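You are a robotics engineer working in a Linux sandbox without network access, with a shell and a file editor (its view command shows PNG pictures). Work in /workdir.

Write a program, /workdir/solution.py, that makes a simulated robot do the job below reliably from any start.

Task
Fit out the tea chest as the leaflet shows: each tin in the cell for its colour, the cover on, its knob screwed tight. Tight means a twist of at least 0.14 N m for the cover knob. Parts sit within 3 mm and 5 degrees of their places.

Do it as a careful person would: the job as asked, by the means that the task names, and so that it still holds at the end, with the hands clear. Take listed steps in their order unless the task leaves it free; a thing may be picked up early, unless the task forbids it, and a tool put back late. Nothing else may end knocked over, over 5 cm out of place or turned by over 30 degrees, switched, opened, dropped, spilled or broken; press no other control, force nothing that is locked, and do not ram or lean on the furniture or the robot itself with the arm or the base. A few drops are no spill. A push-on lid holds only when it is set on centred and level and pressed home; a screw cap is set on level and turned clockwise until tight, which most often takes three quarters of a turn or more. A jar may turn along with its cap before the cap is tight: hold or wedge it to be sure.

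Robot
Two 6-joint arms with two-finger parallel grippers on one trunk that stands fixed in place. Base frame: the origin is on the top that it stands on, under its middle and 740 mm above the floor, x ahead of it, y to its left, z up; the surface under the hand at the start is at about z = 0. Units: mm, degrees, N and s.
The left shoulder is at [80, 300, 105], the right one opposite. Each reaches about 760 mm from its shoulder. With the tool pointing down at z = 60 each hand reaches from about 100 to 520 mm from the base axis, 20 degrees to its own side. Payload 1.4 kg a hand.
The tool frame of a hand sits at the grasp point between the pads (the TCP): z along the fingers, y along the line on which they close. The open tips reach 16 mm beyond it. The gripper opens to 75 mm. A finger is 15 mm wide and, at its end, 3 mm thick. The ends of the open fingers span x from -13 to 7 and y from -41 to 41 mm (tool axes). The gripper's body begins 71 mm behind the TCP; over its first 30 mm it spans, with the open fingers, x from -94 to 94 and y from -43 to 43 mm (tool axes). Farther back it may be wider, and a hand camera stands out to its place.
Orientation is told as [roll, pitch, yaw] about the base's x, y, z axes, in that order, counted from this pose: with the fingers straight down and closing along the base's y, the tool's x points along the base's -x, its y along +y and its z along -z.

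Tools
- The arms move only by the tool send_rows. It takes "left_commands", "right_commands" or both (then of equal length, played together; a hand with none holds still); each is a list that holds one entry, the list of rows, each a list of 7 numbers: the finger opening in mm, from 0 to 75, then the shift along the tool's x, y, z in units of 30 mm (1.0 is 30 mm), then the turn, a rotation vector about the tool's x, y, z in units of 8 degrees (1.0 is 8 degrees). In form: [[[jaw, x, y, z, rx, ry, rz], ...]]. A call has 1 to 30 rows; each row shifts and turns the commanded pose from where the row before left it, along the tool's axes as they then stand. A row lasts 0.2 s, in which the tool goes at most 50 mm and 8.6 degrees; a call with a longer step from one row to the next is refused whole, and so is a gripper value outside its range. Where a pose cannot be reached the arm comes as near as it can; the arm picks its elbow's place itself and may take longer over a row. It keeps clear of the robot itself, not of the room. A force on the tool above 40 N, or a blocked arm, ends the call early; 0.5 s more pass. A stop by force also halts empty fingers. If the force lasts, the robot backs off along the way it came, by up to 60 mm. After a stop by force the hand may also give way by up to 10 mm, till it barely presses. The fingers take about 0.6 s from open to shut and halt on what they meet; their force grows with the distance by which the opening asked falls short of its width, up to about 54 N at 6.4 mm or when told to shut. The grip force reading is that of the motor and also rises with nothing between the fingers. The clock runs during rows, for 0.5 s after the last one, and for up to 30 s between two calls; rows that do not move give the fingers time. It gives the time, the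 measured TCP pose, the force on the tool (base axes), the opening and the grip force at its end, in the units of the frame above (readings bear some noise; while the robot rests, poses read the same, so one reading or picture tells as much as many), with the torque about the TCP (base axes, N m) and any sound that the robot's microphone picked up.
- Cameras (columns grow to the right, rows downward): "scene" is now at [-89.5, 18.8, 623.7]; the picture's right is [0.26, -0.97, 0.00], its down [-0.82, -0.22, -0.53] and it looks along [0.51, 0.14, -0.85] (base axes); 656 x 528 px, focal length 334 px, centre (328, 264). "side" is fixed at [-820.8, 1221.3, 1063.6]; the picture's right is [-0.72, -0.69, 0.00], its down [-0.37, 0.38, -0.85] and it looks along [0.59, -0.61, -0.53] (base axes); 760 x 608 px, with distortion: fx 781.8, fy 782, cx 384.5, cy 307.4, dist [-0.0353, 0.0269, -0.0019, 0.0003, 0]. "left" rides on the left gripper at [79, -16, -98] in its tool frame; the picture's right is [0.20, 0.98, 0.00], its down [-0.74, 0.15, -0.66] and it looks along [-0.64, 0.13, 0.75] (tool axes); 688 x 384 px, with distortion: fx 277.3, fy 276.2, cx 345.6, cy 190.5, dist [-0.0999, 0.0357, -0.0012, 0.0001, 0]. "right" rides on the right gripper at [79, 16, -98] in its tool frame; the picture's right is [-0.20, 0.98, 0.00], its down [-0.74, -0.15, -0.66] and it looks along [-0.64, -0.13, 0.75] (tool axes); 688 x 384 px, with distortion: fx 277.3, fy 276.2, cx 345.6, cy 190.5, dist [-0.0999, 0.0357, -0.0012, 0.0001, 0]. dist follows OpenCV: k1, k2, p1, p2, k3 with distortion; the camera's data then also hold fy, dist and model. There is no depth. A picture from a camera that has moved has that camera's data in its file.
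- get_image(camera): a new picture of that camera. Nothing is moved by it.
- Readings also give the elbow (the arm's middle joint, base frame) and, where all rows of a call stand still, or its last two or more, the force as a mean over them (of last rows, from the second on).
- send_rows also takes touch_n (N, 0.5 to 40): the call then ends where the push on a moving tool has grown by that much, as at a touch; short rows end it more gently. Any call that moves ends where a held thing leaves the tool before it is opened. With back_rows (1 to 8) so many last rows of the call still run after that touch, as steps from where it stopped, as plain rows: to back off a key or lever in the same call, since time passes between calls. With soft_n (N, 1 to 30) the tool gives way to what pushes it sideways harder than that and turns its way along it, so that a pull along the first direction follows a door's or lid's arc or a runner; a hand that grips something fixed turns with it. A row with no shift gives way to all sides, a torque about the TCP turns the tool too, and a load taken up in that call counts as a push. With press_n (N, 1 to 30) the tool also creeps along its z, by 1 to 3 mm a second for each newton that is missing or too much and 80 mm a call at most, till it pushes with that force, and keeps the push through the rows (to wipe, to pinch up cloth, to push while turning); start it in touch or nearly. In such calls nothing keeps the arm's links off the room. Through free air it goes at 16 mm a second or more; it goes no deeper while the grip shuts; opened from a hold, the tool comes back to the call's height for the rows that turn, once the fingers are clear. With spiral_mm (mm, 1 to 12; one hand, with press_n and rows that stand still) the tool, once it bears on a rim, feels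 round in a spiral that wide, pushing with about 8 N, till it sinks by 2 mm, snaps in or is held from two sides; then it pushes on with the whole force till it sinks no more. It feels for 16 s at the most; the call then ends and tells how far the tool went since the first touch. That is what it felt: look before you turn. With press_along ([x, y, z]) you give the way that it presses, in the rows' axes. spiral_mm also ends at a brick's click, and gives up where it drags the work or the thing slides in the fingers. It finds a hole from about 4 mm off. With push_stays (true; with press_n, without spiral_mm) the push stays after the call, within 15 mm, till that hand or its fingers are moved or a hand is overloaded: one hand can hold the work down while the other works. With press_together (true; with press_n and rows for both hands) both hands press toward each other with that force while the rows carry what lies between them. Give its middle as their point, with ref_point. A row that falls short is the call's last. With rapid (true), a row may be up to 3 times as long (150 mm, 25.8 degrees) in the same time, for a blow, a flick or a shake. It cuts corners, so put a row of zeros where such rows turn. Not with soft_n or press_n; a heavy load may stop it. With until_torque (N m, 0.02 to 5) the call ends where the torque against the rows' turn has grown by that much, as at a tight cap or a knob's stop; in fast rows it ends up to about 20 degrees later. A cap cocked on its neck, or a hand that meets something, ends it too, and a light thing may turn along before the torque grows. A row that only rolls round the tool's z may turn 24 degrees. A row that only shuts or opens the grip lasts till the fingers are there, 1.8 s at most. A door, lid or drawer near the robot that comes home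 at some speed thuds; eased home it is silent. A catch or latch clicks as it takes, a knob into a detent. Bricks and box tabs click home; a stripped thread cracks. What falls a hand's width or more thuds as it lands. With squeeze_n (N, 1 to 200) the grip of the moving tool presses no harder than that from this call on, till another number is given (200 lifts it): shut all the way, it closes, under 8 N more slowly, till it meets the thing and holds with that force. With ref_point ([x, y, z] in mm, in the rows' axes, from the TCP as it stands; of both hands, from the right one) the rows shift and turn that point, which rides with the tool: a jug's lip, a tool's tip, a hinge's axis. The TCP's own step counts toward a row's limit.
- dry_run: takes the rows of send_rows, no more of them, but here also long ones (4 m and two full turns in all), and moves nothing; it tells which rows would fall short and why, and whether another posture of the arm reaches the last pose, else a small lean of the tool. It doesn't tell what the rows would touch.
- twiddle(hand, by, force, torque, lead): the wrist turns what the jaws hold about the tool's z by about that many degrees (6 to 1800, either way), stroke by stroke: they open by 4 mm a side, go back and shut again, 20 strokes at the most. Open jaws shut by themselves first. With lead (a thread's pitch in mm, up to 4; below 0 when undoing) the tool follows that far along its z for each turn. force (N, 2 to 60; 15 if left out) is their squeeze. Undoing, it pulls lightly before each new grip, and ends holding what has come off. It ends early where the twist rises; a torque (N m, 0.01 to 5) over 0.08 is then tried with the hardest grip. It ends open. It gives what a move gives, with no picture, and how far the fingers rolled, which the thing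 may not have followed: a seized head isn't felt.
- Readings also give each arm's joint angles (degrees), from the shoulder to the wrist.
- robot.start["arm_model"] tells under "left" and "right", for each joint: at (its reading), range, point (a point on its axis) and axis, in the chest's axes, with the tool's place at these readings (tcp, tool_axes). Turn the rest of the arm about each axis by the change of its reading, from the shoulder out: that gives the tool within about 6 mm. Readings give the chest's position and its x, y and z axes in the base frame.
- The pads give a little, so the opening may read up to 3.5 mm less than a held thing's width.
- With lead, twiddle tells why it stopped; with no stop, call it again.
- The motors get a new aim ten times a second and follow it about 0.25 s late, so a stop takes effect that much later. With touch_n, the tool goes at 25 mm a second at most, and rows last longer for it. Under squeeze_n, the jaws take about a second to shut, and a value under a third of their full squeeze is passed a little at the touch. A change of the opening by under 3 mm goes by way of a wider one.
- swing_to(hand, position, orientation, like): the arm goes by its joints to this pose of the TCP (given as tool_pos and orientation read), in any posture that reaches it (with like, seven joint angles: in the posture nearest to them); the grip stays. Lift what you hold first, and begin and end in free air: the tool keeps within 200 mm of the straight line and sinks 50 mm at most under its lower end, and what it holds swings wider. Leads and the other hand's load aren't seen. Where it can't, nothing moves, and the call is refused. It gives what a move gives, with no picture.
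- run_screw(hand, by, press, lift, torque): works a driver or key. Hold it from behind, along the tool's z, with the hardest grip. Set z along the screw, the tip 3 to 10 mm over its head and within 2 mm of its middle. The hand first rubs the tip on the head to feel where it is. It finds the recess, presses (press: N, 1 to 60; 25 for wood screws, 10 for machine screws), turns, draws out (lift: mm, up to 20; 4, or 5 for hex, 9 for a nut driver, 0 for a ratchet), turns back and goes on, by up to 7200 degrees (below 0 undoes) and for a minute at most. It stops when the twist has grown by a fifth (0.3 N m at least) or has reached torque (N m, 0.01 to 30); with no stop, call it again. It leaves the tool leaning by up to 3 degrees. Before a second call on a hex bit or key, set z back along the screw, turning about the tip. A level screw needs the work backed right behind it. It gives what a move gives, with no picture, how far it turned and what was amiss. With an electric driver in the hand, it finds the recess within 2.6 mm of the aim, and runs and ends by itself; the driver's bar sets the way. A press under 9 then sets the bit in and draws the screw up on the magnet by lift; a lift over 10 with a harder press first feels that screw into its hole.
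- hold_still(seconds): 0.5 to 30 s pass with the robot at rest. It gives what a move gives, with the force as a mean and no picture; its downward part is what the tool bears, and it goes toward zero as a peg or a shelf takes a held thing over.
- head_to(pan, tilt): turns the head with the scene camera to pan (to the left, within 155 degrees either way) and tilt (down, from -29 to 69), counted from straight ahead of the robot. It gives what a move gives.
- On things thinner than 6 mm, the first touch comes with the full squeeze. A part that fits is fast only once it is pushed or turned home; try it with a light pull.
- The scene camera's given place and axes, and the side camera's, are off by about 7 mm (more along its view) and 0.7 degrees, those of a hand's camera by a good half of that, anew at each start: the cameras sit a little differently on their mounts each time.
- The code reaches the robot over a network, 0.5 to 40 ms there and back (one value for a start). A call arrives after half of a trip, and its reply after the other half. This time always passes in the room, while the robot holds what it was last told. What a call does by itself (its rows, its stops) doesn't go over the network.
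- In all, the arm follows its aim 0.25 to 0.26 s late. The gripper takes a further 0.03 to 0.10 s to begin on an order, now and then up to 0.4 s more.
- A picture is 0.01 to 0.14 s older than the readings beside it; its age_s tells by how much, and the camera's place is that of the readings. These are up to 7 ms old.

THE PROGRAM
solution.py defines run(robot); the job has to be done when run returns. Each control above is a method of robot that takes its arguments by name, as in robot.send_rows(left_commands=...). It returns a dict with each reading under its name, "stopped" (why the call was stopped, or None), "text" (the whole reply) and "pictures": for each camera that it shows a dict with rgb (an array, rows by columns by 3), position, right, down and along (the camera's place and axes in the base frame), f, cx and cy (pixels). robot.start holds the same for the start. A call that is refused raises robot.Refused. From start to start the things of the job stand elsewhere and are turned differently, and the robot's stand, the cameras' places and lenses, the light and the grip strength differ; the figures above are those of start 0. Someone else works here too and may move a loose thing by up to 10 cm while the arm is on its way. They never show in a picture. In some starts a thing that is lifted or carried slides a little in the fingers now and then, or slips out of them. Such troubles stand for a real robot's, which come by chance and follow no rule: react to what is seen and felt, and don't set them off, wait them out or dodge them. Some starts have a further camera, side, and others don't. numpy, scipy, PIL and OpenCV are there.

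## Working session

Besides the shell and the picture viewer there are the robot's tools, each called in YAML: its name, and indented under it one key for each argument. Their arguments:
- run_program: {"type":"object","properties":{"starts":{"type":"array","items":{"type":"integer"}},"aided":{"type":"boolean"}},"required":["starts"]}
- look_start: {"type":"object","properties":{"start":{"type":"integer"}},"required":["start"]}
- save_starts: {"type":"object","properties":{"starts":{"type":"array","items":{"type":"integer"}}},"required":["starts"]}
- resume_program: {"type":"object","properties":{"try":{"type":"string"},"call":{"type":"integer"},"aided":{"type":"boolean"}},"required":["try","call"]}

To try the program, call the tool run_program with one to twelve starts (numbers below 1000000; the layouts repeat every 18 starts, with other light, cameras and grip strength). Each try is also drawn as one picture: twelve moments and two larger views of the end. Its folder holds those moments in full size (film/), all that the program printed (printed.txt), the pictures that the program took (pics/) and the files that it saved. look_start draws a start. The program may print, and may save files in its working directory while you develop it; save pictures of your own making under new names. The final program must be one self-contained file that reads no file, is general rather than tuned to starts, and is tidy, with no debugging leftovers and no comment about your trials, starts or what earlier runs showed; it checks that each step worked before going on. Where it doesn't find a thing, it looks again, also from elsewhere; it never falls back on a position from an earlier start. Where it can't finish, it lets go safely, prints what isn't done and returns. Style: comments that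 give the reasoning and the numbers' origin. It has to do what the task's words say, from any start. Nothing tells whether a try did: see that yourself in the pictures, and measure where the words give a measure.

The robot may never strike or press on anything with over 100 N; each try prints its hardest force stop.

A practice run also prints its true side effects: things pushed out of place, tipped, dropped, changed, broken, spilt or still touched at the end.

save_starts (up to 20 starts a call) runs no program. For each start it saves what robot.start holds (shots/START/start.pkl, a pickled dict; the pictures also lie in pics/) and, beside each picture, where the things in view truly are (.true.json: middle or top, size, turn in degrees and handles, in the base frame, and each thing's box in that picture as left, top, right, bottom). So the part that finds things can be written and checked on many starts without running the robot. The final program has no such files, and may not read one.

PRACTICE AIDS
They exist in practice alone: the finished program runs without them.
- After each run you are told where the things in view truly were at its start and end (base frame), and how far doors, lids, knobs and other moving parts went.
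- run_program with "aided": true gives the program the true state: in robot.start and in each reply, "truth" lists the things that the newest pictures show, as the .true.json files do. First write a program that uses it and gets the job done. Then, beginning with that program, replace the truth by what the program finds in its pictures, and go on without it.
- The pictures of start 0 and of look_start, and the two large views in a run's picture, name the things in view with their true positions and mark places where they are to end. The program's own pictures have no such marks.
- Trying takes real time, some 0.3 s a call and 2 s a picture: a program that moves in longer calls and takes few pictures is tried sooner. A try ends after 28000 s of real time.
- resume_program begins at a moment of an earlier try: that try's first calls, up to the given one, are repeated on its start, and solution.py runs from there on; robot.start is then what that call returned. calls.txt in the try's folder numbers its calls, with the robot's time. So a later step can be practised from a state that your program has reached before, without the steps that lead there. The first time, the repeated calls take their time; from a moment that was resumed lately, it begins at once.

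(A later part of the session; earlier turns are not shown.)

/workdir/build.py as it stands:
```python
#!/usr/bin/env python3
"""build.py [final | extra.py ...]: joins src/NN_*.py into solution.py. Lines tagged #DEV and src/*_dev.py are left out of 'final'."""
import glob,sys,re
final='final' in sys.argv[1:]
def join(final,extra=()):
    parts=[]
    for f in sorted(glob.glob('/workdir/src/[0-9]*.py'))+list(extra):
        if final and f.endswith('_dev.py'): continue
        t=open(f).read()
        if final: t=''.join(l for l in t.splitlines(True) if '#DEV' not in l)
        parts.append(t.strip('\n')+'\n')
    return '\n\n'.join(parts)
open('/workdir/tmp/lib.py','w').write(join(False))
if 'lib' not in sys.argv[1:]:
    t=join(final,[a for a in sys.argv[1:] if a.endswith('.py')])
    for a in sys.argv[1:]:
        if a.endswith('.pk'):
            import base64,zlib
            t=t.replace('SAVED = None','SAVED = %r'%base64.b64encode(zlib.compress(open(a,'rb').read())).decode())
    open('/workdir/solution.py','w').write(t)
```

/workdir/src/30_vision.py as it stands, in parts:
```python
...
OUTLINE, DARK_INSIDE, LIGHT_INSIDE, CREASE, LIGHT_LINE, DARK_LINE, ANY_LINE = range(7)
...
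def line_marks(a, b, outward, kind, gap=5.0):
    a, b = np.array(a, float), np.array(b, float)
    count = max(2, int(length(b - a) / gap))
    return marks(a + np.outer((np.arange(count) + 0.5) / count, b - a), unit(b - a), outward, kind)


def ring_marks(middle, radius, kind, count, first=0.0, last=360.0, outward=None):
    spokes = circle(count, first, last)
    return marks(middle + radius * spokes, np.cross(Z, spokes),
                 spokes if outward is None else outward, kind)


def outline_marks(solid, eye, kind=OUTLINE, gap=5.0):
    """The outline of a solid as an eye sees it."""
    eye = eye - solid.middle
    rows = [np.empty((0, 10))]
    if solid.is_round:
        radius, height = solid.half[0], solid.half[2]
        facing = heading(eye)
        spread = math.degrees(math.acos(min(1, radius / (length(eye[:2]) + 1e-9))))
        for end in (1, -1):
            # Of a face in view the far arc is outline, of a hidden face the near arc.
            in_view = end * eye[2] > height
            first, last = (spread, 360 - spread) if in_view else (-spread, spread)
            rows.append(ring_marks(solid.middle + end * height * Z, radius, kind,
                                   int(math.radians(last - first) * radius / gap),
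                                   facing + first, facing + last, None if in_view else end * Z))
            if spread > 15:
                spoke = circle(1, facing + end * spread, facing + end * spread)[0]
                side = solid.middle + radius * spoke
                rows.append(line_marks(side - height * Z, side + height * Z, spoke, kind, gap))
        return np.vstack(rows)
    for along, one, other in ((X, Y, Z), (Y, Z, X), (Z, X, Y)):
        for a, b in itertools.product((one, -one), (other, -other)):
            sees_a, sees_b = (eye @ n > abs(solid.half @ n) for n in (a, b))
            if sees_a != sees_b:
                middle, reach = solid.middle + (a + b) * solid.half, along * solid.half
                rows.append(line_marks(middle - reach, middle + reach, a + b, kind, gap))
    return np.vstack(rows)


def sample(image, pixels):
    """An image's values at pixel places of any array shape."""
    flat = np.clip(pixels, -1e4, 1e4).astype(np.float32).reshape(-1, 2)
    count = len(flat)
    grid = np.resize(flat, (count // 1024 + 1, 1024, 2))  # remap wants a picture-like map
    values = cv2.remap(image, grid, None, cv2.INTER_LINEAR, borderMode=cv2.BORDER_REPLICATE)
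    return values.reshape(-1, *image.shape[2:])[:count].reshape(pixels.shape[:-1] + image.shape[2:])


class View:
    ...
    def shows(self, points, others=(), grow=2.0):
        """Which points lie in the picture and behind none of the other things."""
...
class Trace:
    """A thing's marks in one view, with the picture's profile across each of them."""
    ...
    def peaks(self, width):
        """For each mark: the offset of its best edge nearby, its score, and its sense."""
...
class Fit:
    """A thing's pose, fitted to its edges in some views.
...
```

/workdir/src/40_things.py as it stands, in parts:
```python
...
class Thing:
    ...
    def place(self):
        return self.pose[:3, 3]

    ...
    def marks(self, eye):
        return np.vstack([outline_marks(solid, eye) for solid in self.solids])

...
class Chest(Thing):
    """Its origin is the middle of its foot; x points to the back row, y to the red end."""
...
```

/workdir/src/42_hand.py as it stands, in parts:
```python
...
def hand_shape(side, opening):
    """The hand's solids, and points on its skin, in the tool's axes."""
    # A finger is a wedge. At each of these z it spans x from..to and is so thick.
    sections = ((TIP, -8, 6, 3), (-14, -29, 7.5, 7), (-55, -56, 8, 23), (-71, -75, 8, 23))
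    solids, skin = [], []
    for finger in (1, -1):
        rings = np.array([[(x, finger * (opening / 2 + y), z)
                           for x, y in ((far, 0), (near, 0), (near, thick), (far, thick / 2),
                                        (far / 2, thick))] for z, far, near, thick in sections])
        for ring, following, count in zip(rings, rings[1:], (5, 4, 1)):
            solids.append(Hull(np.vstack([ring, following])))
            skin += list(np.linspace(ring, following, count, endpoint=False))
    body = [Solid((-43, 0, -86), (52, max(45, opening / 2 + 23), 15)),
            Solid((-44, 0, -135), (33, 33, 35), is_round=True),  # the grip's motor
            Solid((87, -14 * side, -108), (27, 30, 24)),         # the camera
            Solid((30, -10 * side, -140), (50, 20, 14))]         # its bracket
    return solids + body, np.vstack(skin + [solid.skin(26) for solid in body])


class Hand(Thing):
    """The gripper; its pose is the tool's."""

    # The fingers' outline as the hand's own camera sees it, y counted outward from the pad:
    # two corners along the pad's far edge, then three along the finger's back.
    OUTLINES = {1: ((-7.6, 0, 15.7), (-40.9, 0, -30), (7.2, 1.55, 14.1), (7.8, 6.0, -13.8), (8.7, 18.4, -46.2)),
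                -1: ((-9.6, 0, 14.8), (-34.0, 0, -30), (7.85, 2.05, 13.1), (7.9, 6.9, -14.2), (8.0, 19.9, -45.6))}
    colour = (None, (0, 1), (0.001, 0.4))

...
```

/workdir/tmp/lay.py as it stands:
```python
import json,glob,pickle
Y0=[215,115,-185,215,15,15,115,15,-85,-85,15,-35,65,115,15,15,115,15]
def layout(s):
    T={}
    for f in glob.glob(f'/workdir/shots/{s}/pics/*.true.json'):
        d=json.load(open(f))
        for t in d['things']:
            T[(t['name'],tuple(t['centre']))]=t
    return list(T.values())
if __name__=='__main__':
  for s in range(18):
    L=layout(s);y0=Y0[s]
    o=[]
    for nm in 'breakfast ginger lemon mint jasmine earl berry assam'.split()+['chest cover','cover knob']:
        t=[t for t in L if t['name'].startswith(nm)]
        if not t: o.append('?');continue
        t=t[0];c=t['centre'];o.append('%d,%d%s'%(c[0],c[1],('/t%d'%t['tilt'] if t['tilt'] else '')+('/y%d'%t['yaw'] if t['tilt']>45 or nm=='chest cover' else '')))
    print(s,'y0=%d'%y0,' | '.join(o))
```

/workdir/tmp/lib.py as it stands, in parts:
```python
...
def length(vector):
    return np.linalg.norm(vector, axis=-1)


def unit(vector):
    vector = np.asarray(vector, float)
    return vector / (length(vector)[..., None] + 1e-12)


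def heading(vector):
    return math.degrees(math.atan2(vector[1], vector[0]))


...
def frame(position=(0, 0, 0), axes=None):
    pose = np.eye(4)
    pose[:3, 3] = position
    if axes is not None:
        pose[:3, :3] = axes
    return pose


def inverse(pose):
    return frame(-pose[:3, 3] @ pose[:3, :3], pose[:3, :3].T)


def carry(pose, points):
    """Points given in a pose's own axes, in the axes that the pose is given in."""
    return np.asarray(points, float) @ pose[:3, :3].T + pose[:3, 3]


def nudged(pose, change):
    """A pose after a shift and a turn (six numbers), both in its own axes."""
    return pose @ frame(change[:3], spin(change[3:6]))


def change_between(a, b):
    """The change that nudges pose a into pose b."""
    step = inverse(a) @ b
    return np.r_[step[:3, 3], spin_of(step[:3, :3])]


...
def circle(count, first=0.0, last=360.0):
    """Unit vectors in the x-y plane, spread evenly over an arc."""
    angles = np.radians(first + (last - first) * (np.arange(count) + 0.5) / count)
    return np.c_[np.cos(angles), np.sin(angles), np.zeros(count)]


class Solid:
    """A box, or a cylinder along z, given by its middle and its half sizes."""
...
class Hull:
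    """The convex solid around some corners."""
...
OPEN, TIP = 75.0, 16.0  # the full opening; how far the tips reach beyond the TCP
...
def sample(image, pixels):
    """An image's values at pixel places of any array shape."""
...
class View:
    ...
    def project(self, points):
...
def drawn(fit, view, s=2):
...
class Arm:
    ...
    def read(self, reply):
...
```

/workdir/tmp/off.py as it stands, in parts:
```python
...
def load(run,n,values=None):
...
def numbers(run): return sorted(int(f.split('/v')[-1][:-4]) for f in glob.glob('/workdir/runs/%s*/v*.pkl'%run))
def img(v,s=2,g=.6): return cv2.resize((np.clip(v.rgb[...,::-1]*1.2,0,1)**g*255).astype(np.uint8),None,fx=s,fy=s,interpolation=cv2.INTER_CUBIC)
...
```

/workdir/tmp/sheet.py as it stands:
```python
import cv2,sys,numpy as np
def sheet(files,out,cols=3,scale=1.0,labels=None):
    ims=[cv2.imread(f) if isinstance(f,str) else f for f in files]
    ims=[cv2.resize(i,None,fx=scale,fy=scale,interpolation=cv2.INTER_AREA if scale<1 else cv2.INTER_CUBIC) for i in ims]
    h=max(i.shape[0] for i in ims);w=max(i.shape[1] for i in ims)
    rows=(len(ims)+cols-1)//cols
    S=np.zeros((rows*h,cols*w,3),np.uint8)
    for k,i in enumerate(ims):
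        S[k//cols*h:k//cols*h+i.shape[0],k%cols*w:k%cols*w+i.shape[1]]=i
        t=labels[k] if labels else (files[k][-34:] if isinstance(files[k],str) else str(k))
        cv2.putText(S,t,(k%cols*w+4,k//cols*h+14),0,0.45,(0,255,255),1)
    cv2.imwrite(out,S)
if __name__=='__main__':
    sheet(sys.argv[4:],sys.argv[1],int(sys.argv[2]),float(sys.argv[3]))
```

View /workdir/tmp/a.png

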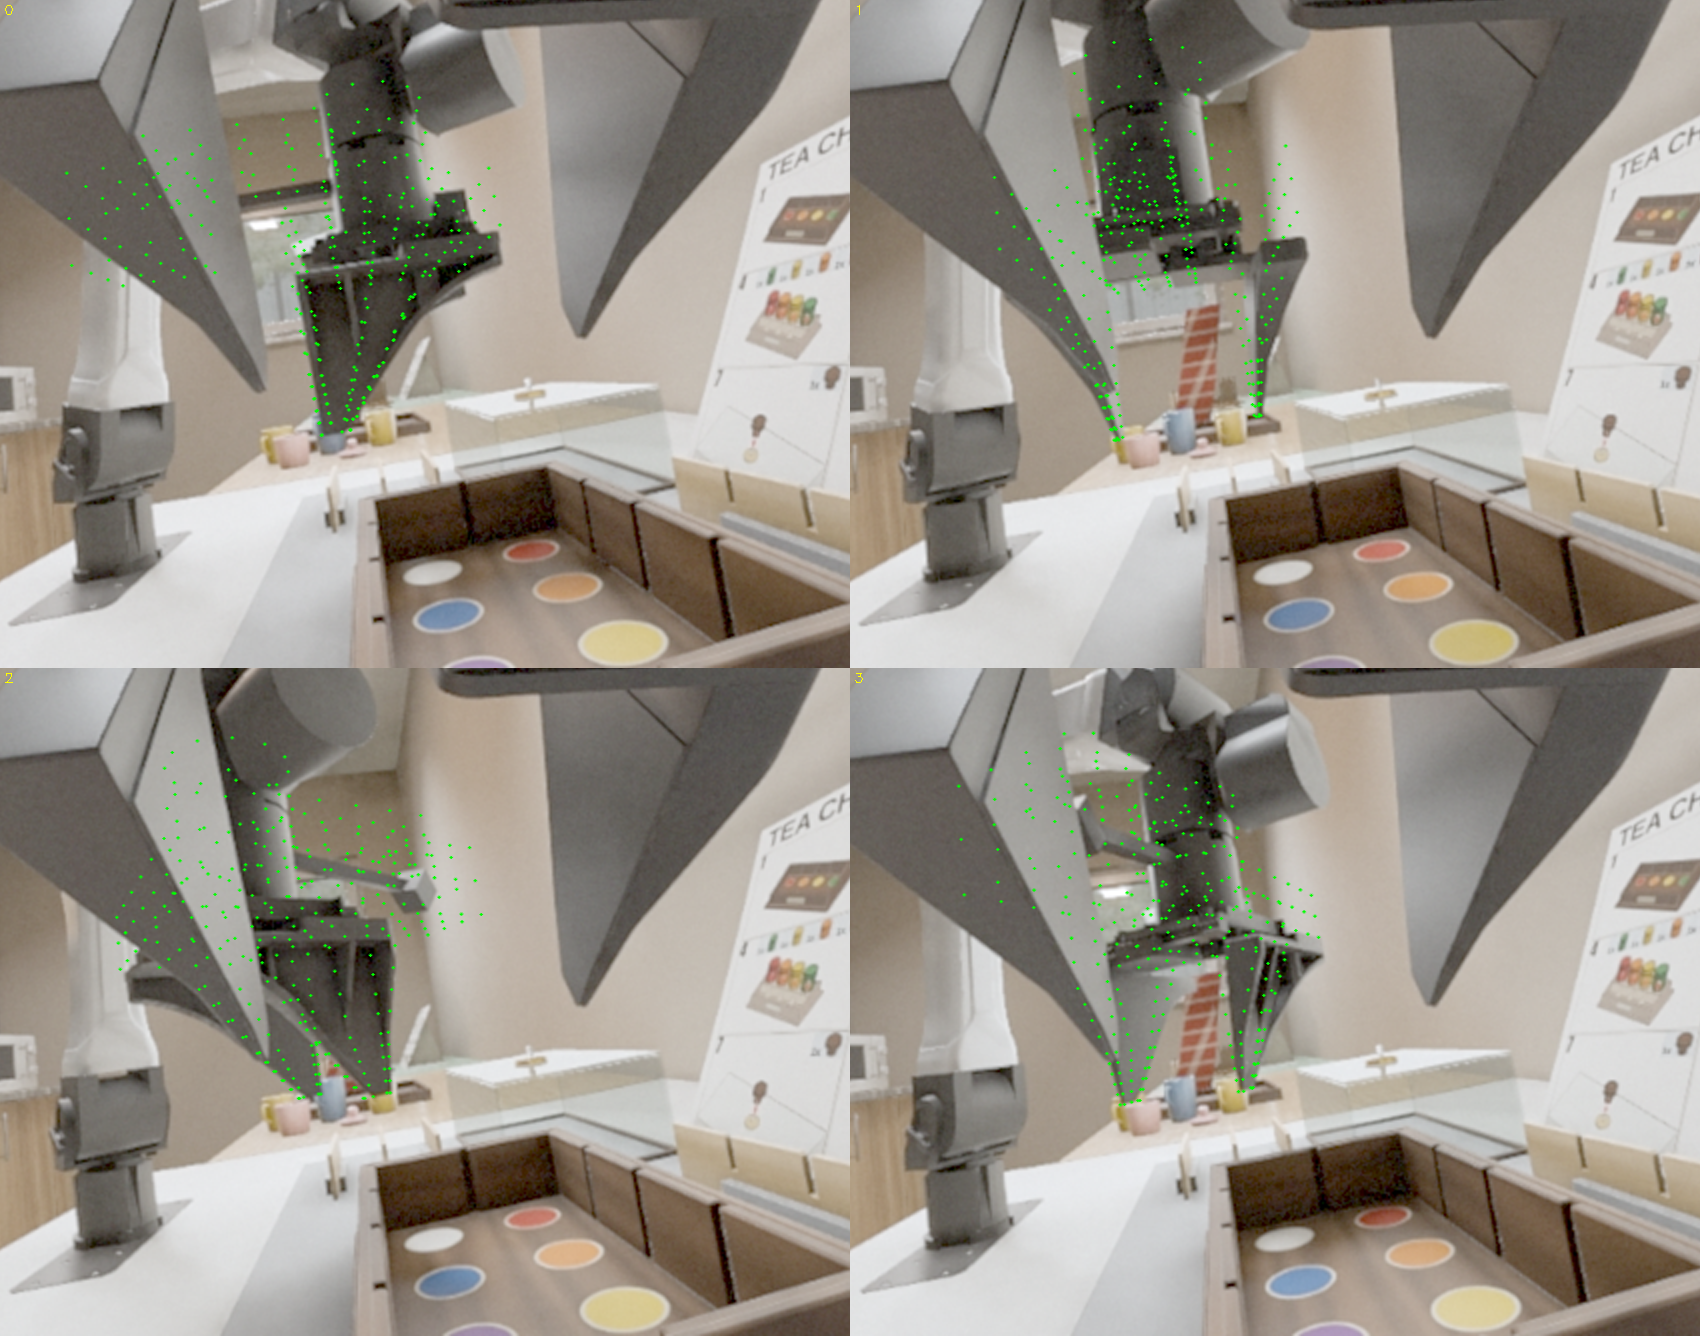

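```bash
cd /workdir/tmp && cat >> off.py <<'E'
def rect(v,o,a,b,ra,rb,s=4,grid=10,g=.5):
    A_,B_=np.meshgrid(np.arange(ra[0],ra[1],1/s),np.arange(rb[0],rb[1],1/s))
    im=sample(img(v,4,g),(v.project(o+A_[...,None]*a+B_[...,None]*b)+.5)*4-.5).copy()
    for x in range(-200,200,grid):
        for y in range(-200,200,grid):
            cv2.circle(im,(int((x-ra[0])*s),int((y-rb[0])*s)),2 if x==0 or y==0 else 1,(0,0,255) if x%(5*grid)==0 or y%(5*grid)==0 else (0,200,0),-1)
    return im
E
python3 -c "
from off import *
N=numbers('009');ims=[]
v=load('009',N[5]);T=v.arms[0].tool;ims.append(rect(v,T[:3,3],T[:3,0],T[:3,2],(-110,30),(-110,30)))
v=load('009',N[3]);T=v.arms[0].tool;ims.append(rect(v,carry(T,[0,-16,0]),T[:3,0],T[:3,2],(-20,120),(-170,-30)))
v=load('009',N[6]);T=v.arms[0].tool;ims.append(rect(v,carry(T,[-30,0,0]),T[:3,1],T[:3,2],(-70,70),(-110,30)))
v=load('009',N[0]);ims.append(rect(v,np.array([443,307,88.]),X,-Z,(-90,90),(-40,100),3))
for n in N[7:13]:
    v=load('009',n);c=v.project(np.array([159,-116,16.])).astype(int);ims.append(cv2.resize(img(v,1)[max(c[1]-35,0):c[1]+35,c[0]-35:c[0]+35][::-1,::-1],(560,560),interpolation=cv2.INTER_CUBIC))
for n in N[14:18:2]:
    v=load('009',n);c=v.project(np.array([443,307,93.])).astype(int);ims.append(cv2.resize(img(v,1)[max(c[1]-35,0):c[1]+35,c[0]-35:c[0]+35][::-1,::-1],(560,560),interpolation=cv2.INTER_CUBIC))
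sheet(ims,'a.png',4,.8)
"
```

```text
(no output)
```

View /workdir/tmp/a.png

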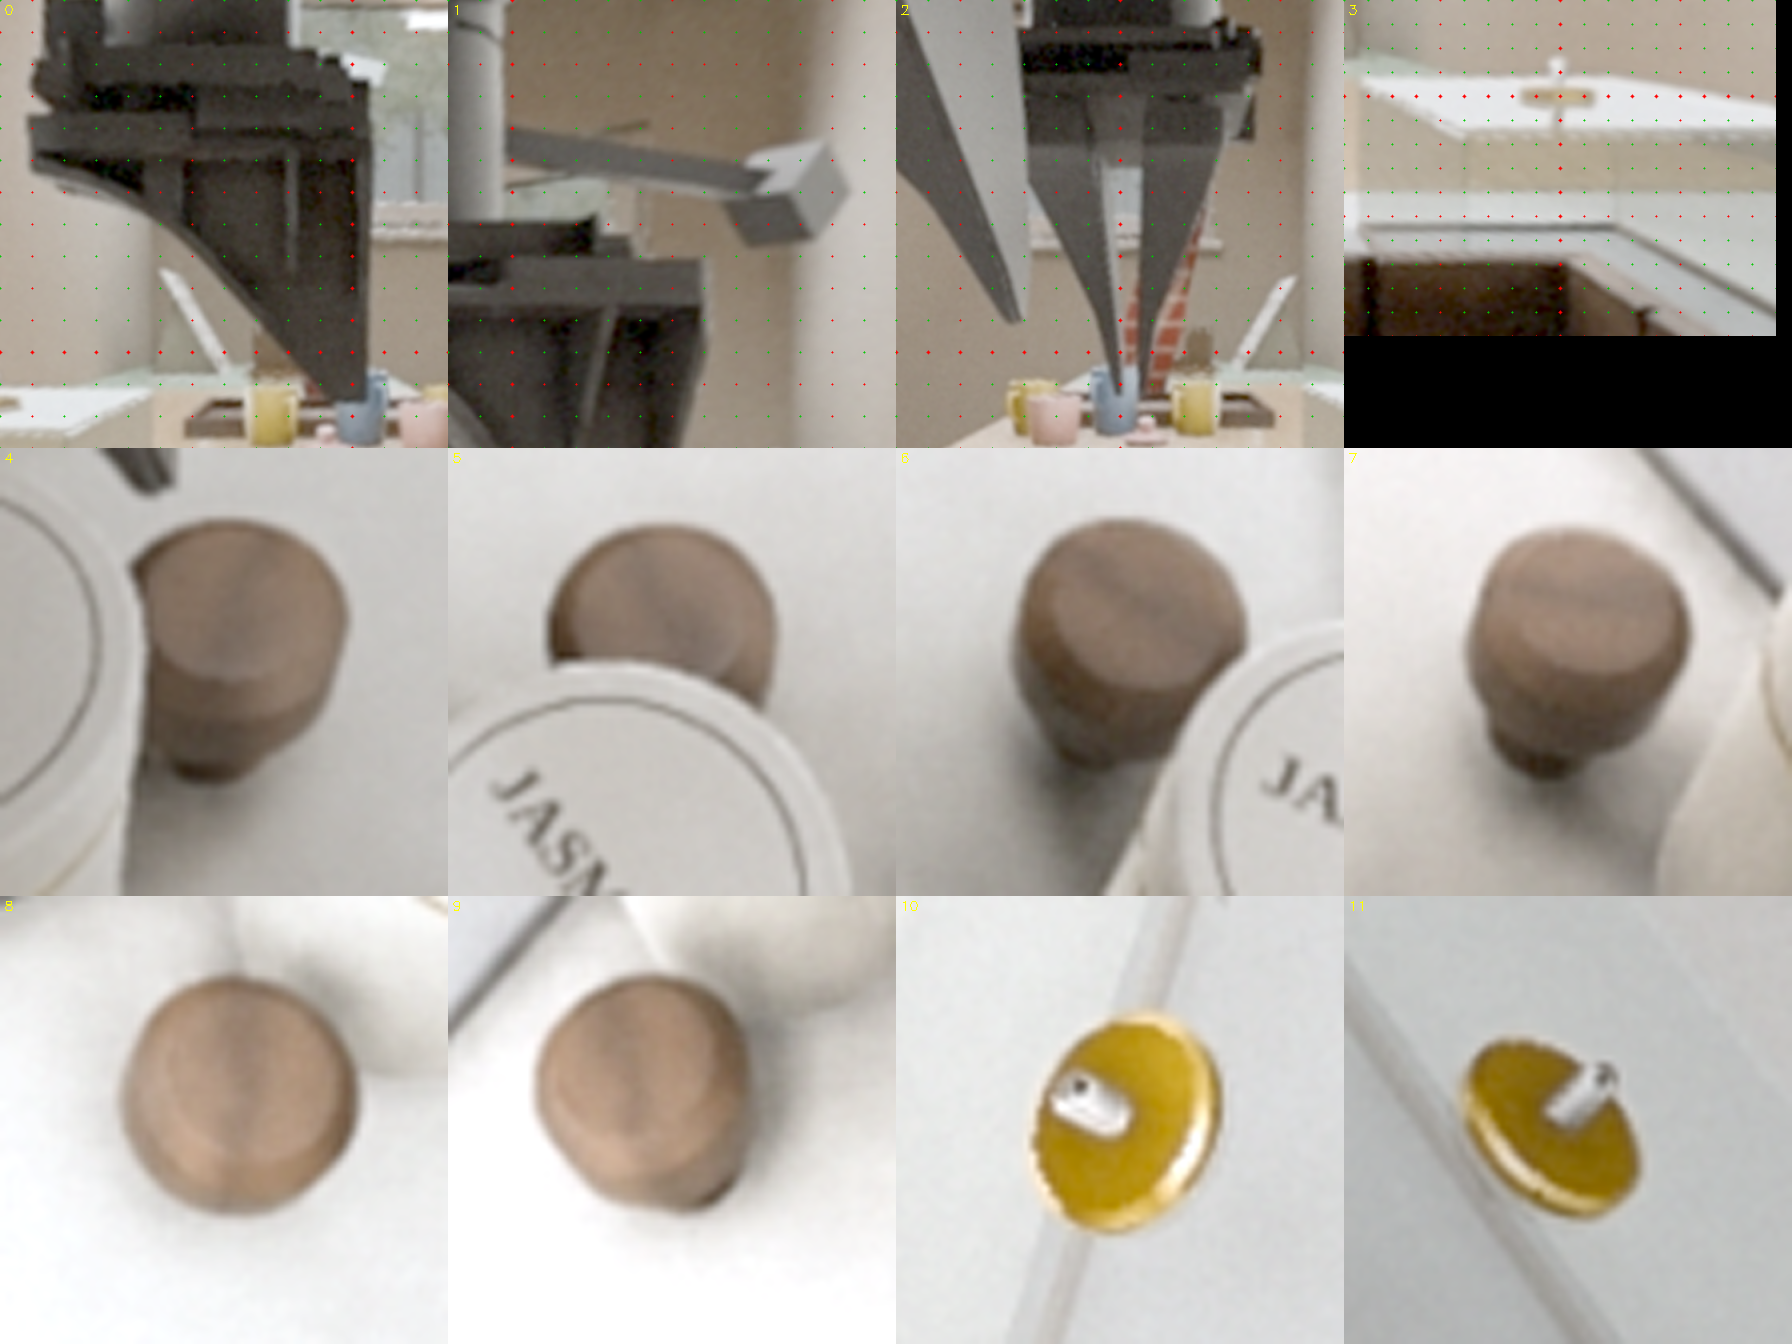

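```bash
cd /workdir && python3 - <<'E'
p='src/30_vision.py';t=open(p).read()
a=t.index("def outline_marks(");b=t.index("def sample(")
t=t[:a]+'''def box_marks(box, eye, kind=OUTLINE, gap=5.0):
    """The outline of a box as an eye sees it."""
    eye = eye - box.middle
    rows = [np.empty((0, 10))]
    for along, one, other in ((X, Y, Z), (Y, Z, X), (Z, X, Y)):
        for a, b in itertools.product((one, -one), (other, -other)):
            sees_a, sees_b = (eye @ n > abs(box.half @ n) for n in (a, b))
            if sees_a != sees_b:
                middle, reach = box.middle + (a + b) * box.half, along * box.half
                rows.append(line_marks(middle - reach, middle + reach, a + b, kind, gap))
    return np.vstack(rows)


def turned_marks(profile, eye, gap):
    """The outline of a turned shape, whose profile lists (radius, z) from foot to top."""
    corners = np.array([(0, profile[0][1]), *profile, (0, profile[-1][1])], float)
    normals = unit(np.diff(corners, axis=0)[:, ::-1] * [1, -1]) + [1e-9, 0]
    # Each face of the profile is in view up to this angle on either side of the eye.
    cosines = corners[:-1, 0] - normals[:, 1] / normals[:, 0] * (eye[2] - corners[:-1, 1])
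    spreads = np.degrees(np.arccos(np.clip(cosines / (length(eye[:2]) + 1e-9), -1, 1)))
    rows = []
    for ends in (heading(eye) + spreads, heading(eye) - spreads):
        for face, (radius, z) in enumerate(profile, 1):
            arc = ends[face - 1:face + 1]
            spokes = circle(round(math.radians(np.ptp(arc)) * radius / gap), *arc)
            out, up = normals[face - 1] + normals[face]
            rows.append(marks(radius * spokes + z * Z, spokes[:, [1, 0, 2]] * [-1, 1, 0],
                              out * spokes + up * Z, OUTLINE))
            if 0 < spreads[face] < 180 and corners[face + 1, 1] - z > gap:
                spoke = circle(1, ends[face], ends[face])[0]
                a, b = corners[face:face + 2] @ [spoke, Z]
                rows.append(line_marks(a, b, normals[face] @ [spoke, Z], OUTLINE, gap))
    rows = np.vstack(rows)
    # A mark with more of the shape before or behind it is no outline.
    rays = rows[:, :3] + np.linspace(-30, 30, 21)[:, None, None] * unit(rows[:, :3] - eye)
    radii = np.interp(rays[..., 2], corners[1:-1, 1], corners[1:-1, 0], 0, 0)
    return rows[(length(rays[..., :2]) > radii - 0.3).all(0)]


'''+t[b:]
t=t.replace('''def ring_marks(middle, radius, kind, count, first=0.0, last=360.0, outward=None):
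    spokes = circle(count, first, last)
    return marks(middle + radius * spokes, np.cross(Z, spokes),
                 spokes if outward is None else outward, kind)''','''def ring_marks(middle, radius, kind, count):
    spokes = circle(count)
    return marks(middle + radius * spokes, spokes[:, [1, 0, 2]] * [-1, 1, 0], spokes, kind)''')
open(p,'w').write(t)
p='src/40_things.py';t=open(p).read()
t=t.replace('outline_marks','box_marks')
t+='''

class Turned(Thing):
    """A round thing. Its origin is its middle; z points to its top."""

    profile = ()

    def skin(self):
        return np.vstack([radius * circle(12) + z * Z for radius, z in self.profile])


class Tin(Turned):
    solids = (Solid((0, 0, 0), (24, 24, 35), is_round=True),)
    profile = ((23, -35), (24, -34), (24, 21), (24, 21.5), (24, 34), (23, 35))
    RING, BAND = 20.5, 21.0  # the radius of the ring printed on the lid; the gold band's z

    def __init__(self, name, colour, cell):
        super().__init__(name + " tin")
        self.colour, self.cell = colour, cell
        self.is_pale = colour[1][1] < 0.2
        if self.is_pale:
            self.distinct = 0.0  # white on white

    def marks(self, eye):
        return np.vstack([turned_marks(self.profile, eye, 3.5),
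                          ring_marks(35 * Z, self.RING, DARK_LINE if self.is_pale else LIGHT_LINE, 30),
                          ring_marks(self.BAND * Z, 24, ANY_LINE, 36)])


class Knob(Turned):
    solids = (Solid((0, 0, 7), (15, 15, 9), is_round=True), Solid((0, 0, -9), (9, 9, 7), is_round=True))
    profile = ((9, -16), (9, -14), (7, -4), (15, 4), (15, 11.5), (11.5, 16))
    colour = ((16, 32), (0.25, 0.75), (0.08, 0.7))
    opaque = ()

    def marks(self, eye):
        return turned_marks(self.profile, eye, 2.0)


class Cover(Thing):
    """Its origin is the middle of its open underside; its axes are the chest's."""

    solids = (Solid((0, 0, 39), (67.5, 123.5, 39)), Solid((0, 0, 87), (8, 8, 8), is_round=True))
    colour = ((34, 50), (0.45, 1), (0.2, 1.2))  # of the brass plate under the stud
    PLATE = ((15, 78), (15, 81), (14, 82))
    STUD_TOP = 95.0
    # The brown edging round its foot is all that shows clearly of the clear box.
    edging = (*[Solid((66 * s, 0, 2), (1.5, 123.5, 2)) for s in (1, -1)],
              *[Solid((0, 122 * s, 2), (67.5, 1.5, 2)) for s in (1, -1)])
    opaque = (Solid((0, 0, 80), (14, 14, 1.5), is_round=True),)

    def marks(self, eye):
        return np.vstack([turned_marks(self.PLATE, eye, 2.0)]
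                         + [box_marks(strip, eye, DARK_INSIDE, 8.0) for strip in self.edging])


# In the leaflet's order, which is that of the chest's cells.
TINS = (("breakfast", ((2, 15), (0.55, 1), (0.15, 1.2))), ("ginger", ((22, 33), (0.62, 1), (0.25, 1.3))),
        ("lemon", ((40, 54), (0.55, 1), (0.2, 1.3))), ("mint", ((90, 140), (0.3, 1), (0.08, 0.9))),
        ("jasmine", (None, (0, 0.18), (0.35, 1.4))), ("earl grey", ((200, 228), (0.4, 1), (0.1, 1))),
        ("berry", ((262, 305), (0.28, 1), (0.08, 0.9))), ("assam", (None, (0, 0.45), (0.01, 0.2))))
'''
open(p,'w').write(t)
p='src/42_hand.py';t=open(p).read()
a=t.index("    # A finger is a wedge.");b=t.index("class Hand")
t=t[:a]+'''    # A finger is a wedge. At each of these z it spans x from..to and is so thick.
    sections = ((TIP, -8, 6, 3), (-14, -33, 7, 7), (-41, -62, 8, 18), (-53, -97, 8, 23), (-73, -97, 8, 23))
    solids, skin = [], []
    for finger in (1, -1):
        rings = np.array([[(x, finger * (opening / 2 + y), z)
                           for x, y in ((far, 0), (near, 0), (near, thick), (far, thick / 2),
                                        (far / 2, thick))] for z, far, near, thick in sections])
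        for ring, following, count in zip(rings, rings[1:], (5, 3, 2, 1)):
            solids.append(Hull(np.vstack([ring, following])))
            skin += list(np.linspace(ring, following, count, endpoint=False))
    body = [Solid((-45, 0, -86), (52, 44, 15)),
            Solid((-44, 0, -135), (33, 33, 35), is_round=True),  # the grip's motor
            Solid((86, -17 * side, -99), (18, 18, 16)),          # the camera
            Solid((30, -10 * side, -111), (40, 10, 10))]         # its stalk
    return solids + body, np.vstack(skin + [solid.skin(37) for solid in body])


'''+t[b:]
open(p,'w').write(t)
E
./build.py lib; cd tmp; cat > dims.py <<'E'
from off import *
def dimfit(make,x0,cases,sig,doubt,rounds=4):
    x=np.array(x0,float);fits=None
    for it in range(rounds):
        data=[];fits=[]
        for v,pose,oth,arg in cases:
            th=make(x,arg);f=Fit(th,[v],pose,doubt,oth);t=Trace(v,th,f.pose,oth,5)
            if len(t.kinds)<15: continue
            fits.append(f);o,sc,ri=t.peaks(2.);k=sc>.5
            data.append((v,f.pose,pose,arg,(t.pixels+o[:,None]*t.normals)[k],t.normals[k],t.kinds[k],t.points[k]))
        def res(y):
            r=[(y[:len(x)]-x0)/sig]
            for i,(v,p,p0,arg,e,n,kd,pts) in enumerate(data):
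                p=nudged(p,y[len(x)+6*i:][:6]);m=make(y,arg).marks(carry(inverse(p),v.eye));px=v.project(carry(p,m[:,:3]))
                nn=unit((v.project(carry(p,m[:,:3]+.01*m[:,3:6]))-px)[:,::-1]*[1,-1])
                j=(length(pts[:,None]-m[:,:3])+100*(kd[:,None]!=m[:,9])).argmin(1)
                r+=[((e-px[j])*nn[j]).sum(1)*np.sign((nn[j]*n).sum(1))/.4,change_between(p0,p)/doubt*2]
            return np.hstack(r)
        y=np.r_[x,np.zeros(6*len(data))];r0=res(y);J=np.array([np.clip((res(y+.003*e)-r0)/.003,-30,30) for e in np.eye(len(y))]).T
        x=x+least_squares(lambda d:r0+J@d,0*y,lambda d:J,loss='cauchy').x[:len(x)];print(x,np.median(abs(r0)),[round(f.share,2) for f in fits])
    return x,fits
def crop(f,h,s=4):
    v=f.views[0];c=v.project(f.pose[:3,3]).astype(int)*s;h*=s;im=cv2.copyMakeBorder(drawn(f,v,s),h,h,h,h,0)
    return im[max(c[1],0):c[1]+2*h,max(c[0],0):c[0]+2*h][::-1,::-1]
def tins(s):
    out=[]
    for i,(n,c) in enumerate(TINS):
        t=Tin(n,c,i);d=[l for l in layout(s) if l['name'].startswith(n)][0];t.pose=frame(d['centre']);out.append(t)
    return out
if __name__=='__main__':
    N=numbers('009');V=[load('009',n) for n in N];T=tins(4)
    def mt(x,i):
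        t=Tin(*TINS[i],i);t.profile=((x[0]-x[1],-35),(x[0],-35+x[1]),(x[0],20),(x[2],21),(x[2],35-x[3]),(x[2]-x[3],35));t.RING=x[4];t.BAND=x[5];return t
    x,F=dimfit(mt,[23.8,1,24,1,20.5,21],[(v,t.pose,[o for o in T if o is not t],t.cell) for v in V[7:13]+V[19:22] for t in T if v.shows(t.place[None],v.screens)[0] and length(v.eye-t.place)<270],2,[2,2,1,.5,.5,.01])
    ims=[crop(f,60,3) for f in F[::2][:10]]
    def mc(x,i):
        c=Cover('c');c.edging=(*[Solid((x[0]*s,0,x[4]),(x[2],123.5,x[3])) for s in(1,-1)],*[Solid((0,x[1]*s,x[4]),(67.5,x[2],x[3])) for s in(1,-1)]);c.PLATE=((x[5],x[6]),(x[5],x[7]-1),(x[5]-1,x[7]));return c
    ch=Chest('c',frame([338,15,8]))
    x,F=dimfit(mc,[66,122,1.5,2,2,15,78,82],[(v,frame([443,307,8]),[ch],0) for v in V[13:19]+V[22:]],2,[2,2,.6,.3,.3,.5])
    sheet(ims,'a.png',5,1);sheet([drawn(f,f.views[0]) for f in F[1:5]],'b.png',2,.65)
E
python3 dims.py
```

```text
[23.79  1.25 24.    1.19 19.54 20.6 ] 1.0708382259211735 [0.62, 0.74, 0.5, 0.81, 0.47, 0.73, 0.76, 0.5, 0.85, 0.48, 0.79, 0.75, 0.77]
[23.79  1.2  23.99  1.26 19.5  20.6 ] 0.4040452091576803 [0.75, 0.72, 0.69, 0.88, 0.61, 0.73, 0.77, 0.61, 0.8, 0.4, 0.78, 0.76, 0.84]
[23.75  1.31 23.92  1.17 19.47 20.71] 0.41586533185421026 [0.75, 0.72, 0.69, 0.88, 0.61, 0.75, 0.75, 0.62, 0.81, 0.44, 0.78, 0.74, 0.89]
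[23.62  1.79 23.81  0.99 19.42 20.95] 0.39867924522897524 [0.75, 0.74, 0.7, 0.87, 0.61, 0.72, 0.77, 0.59, 0.8, 0.43, 0.79, 0.74, 0.89]
[ 65.89 121.83   1.88   1.99   3.13  15.95  79.7   83.24] 0.9731283782259265 [0.77, 0.9, 0.91, 0.86, 0.9, 0.81, 0.93, 0.93, 0.96]
[ 65.82 121.72   1.9    1.95   3.39  15.95  79.87  83.41] 0.30011139805682185 [0.81, 0.88, 0.9, 0.87, 0.94, 0.82, 0.94, 0.94, 0.96]
[ 65.82 121.71   1.9    1.95   3.39  15.95  79.88  83.41] 0.30757337803426416 [0.81, 0.87, 0.91, 0.87, 0.94, 0.83, 0.93, 0.94, 0.96]
[ 65.82 121.71   1.9    1.95   3.39  15.95  79.87  83.41] 0.30733640300962894 [0.81, 0.87, 0.91, 0.87, 0.94, 0.83, 0.93, 0.94, 0.96]
```

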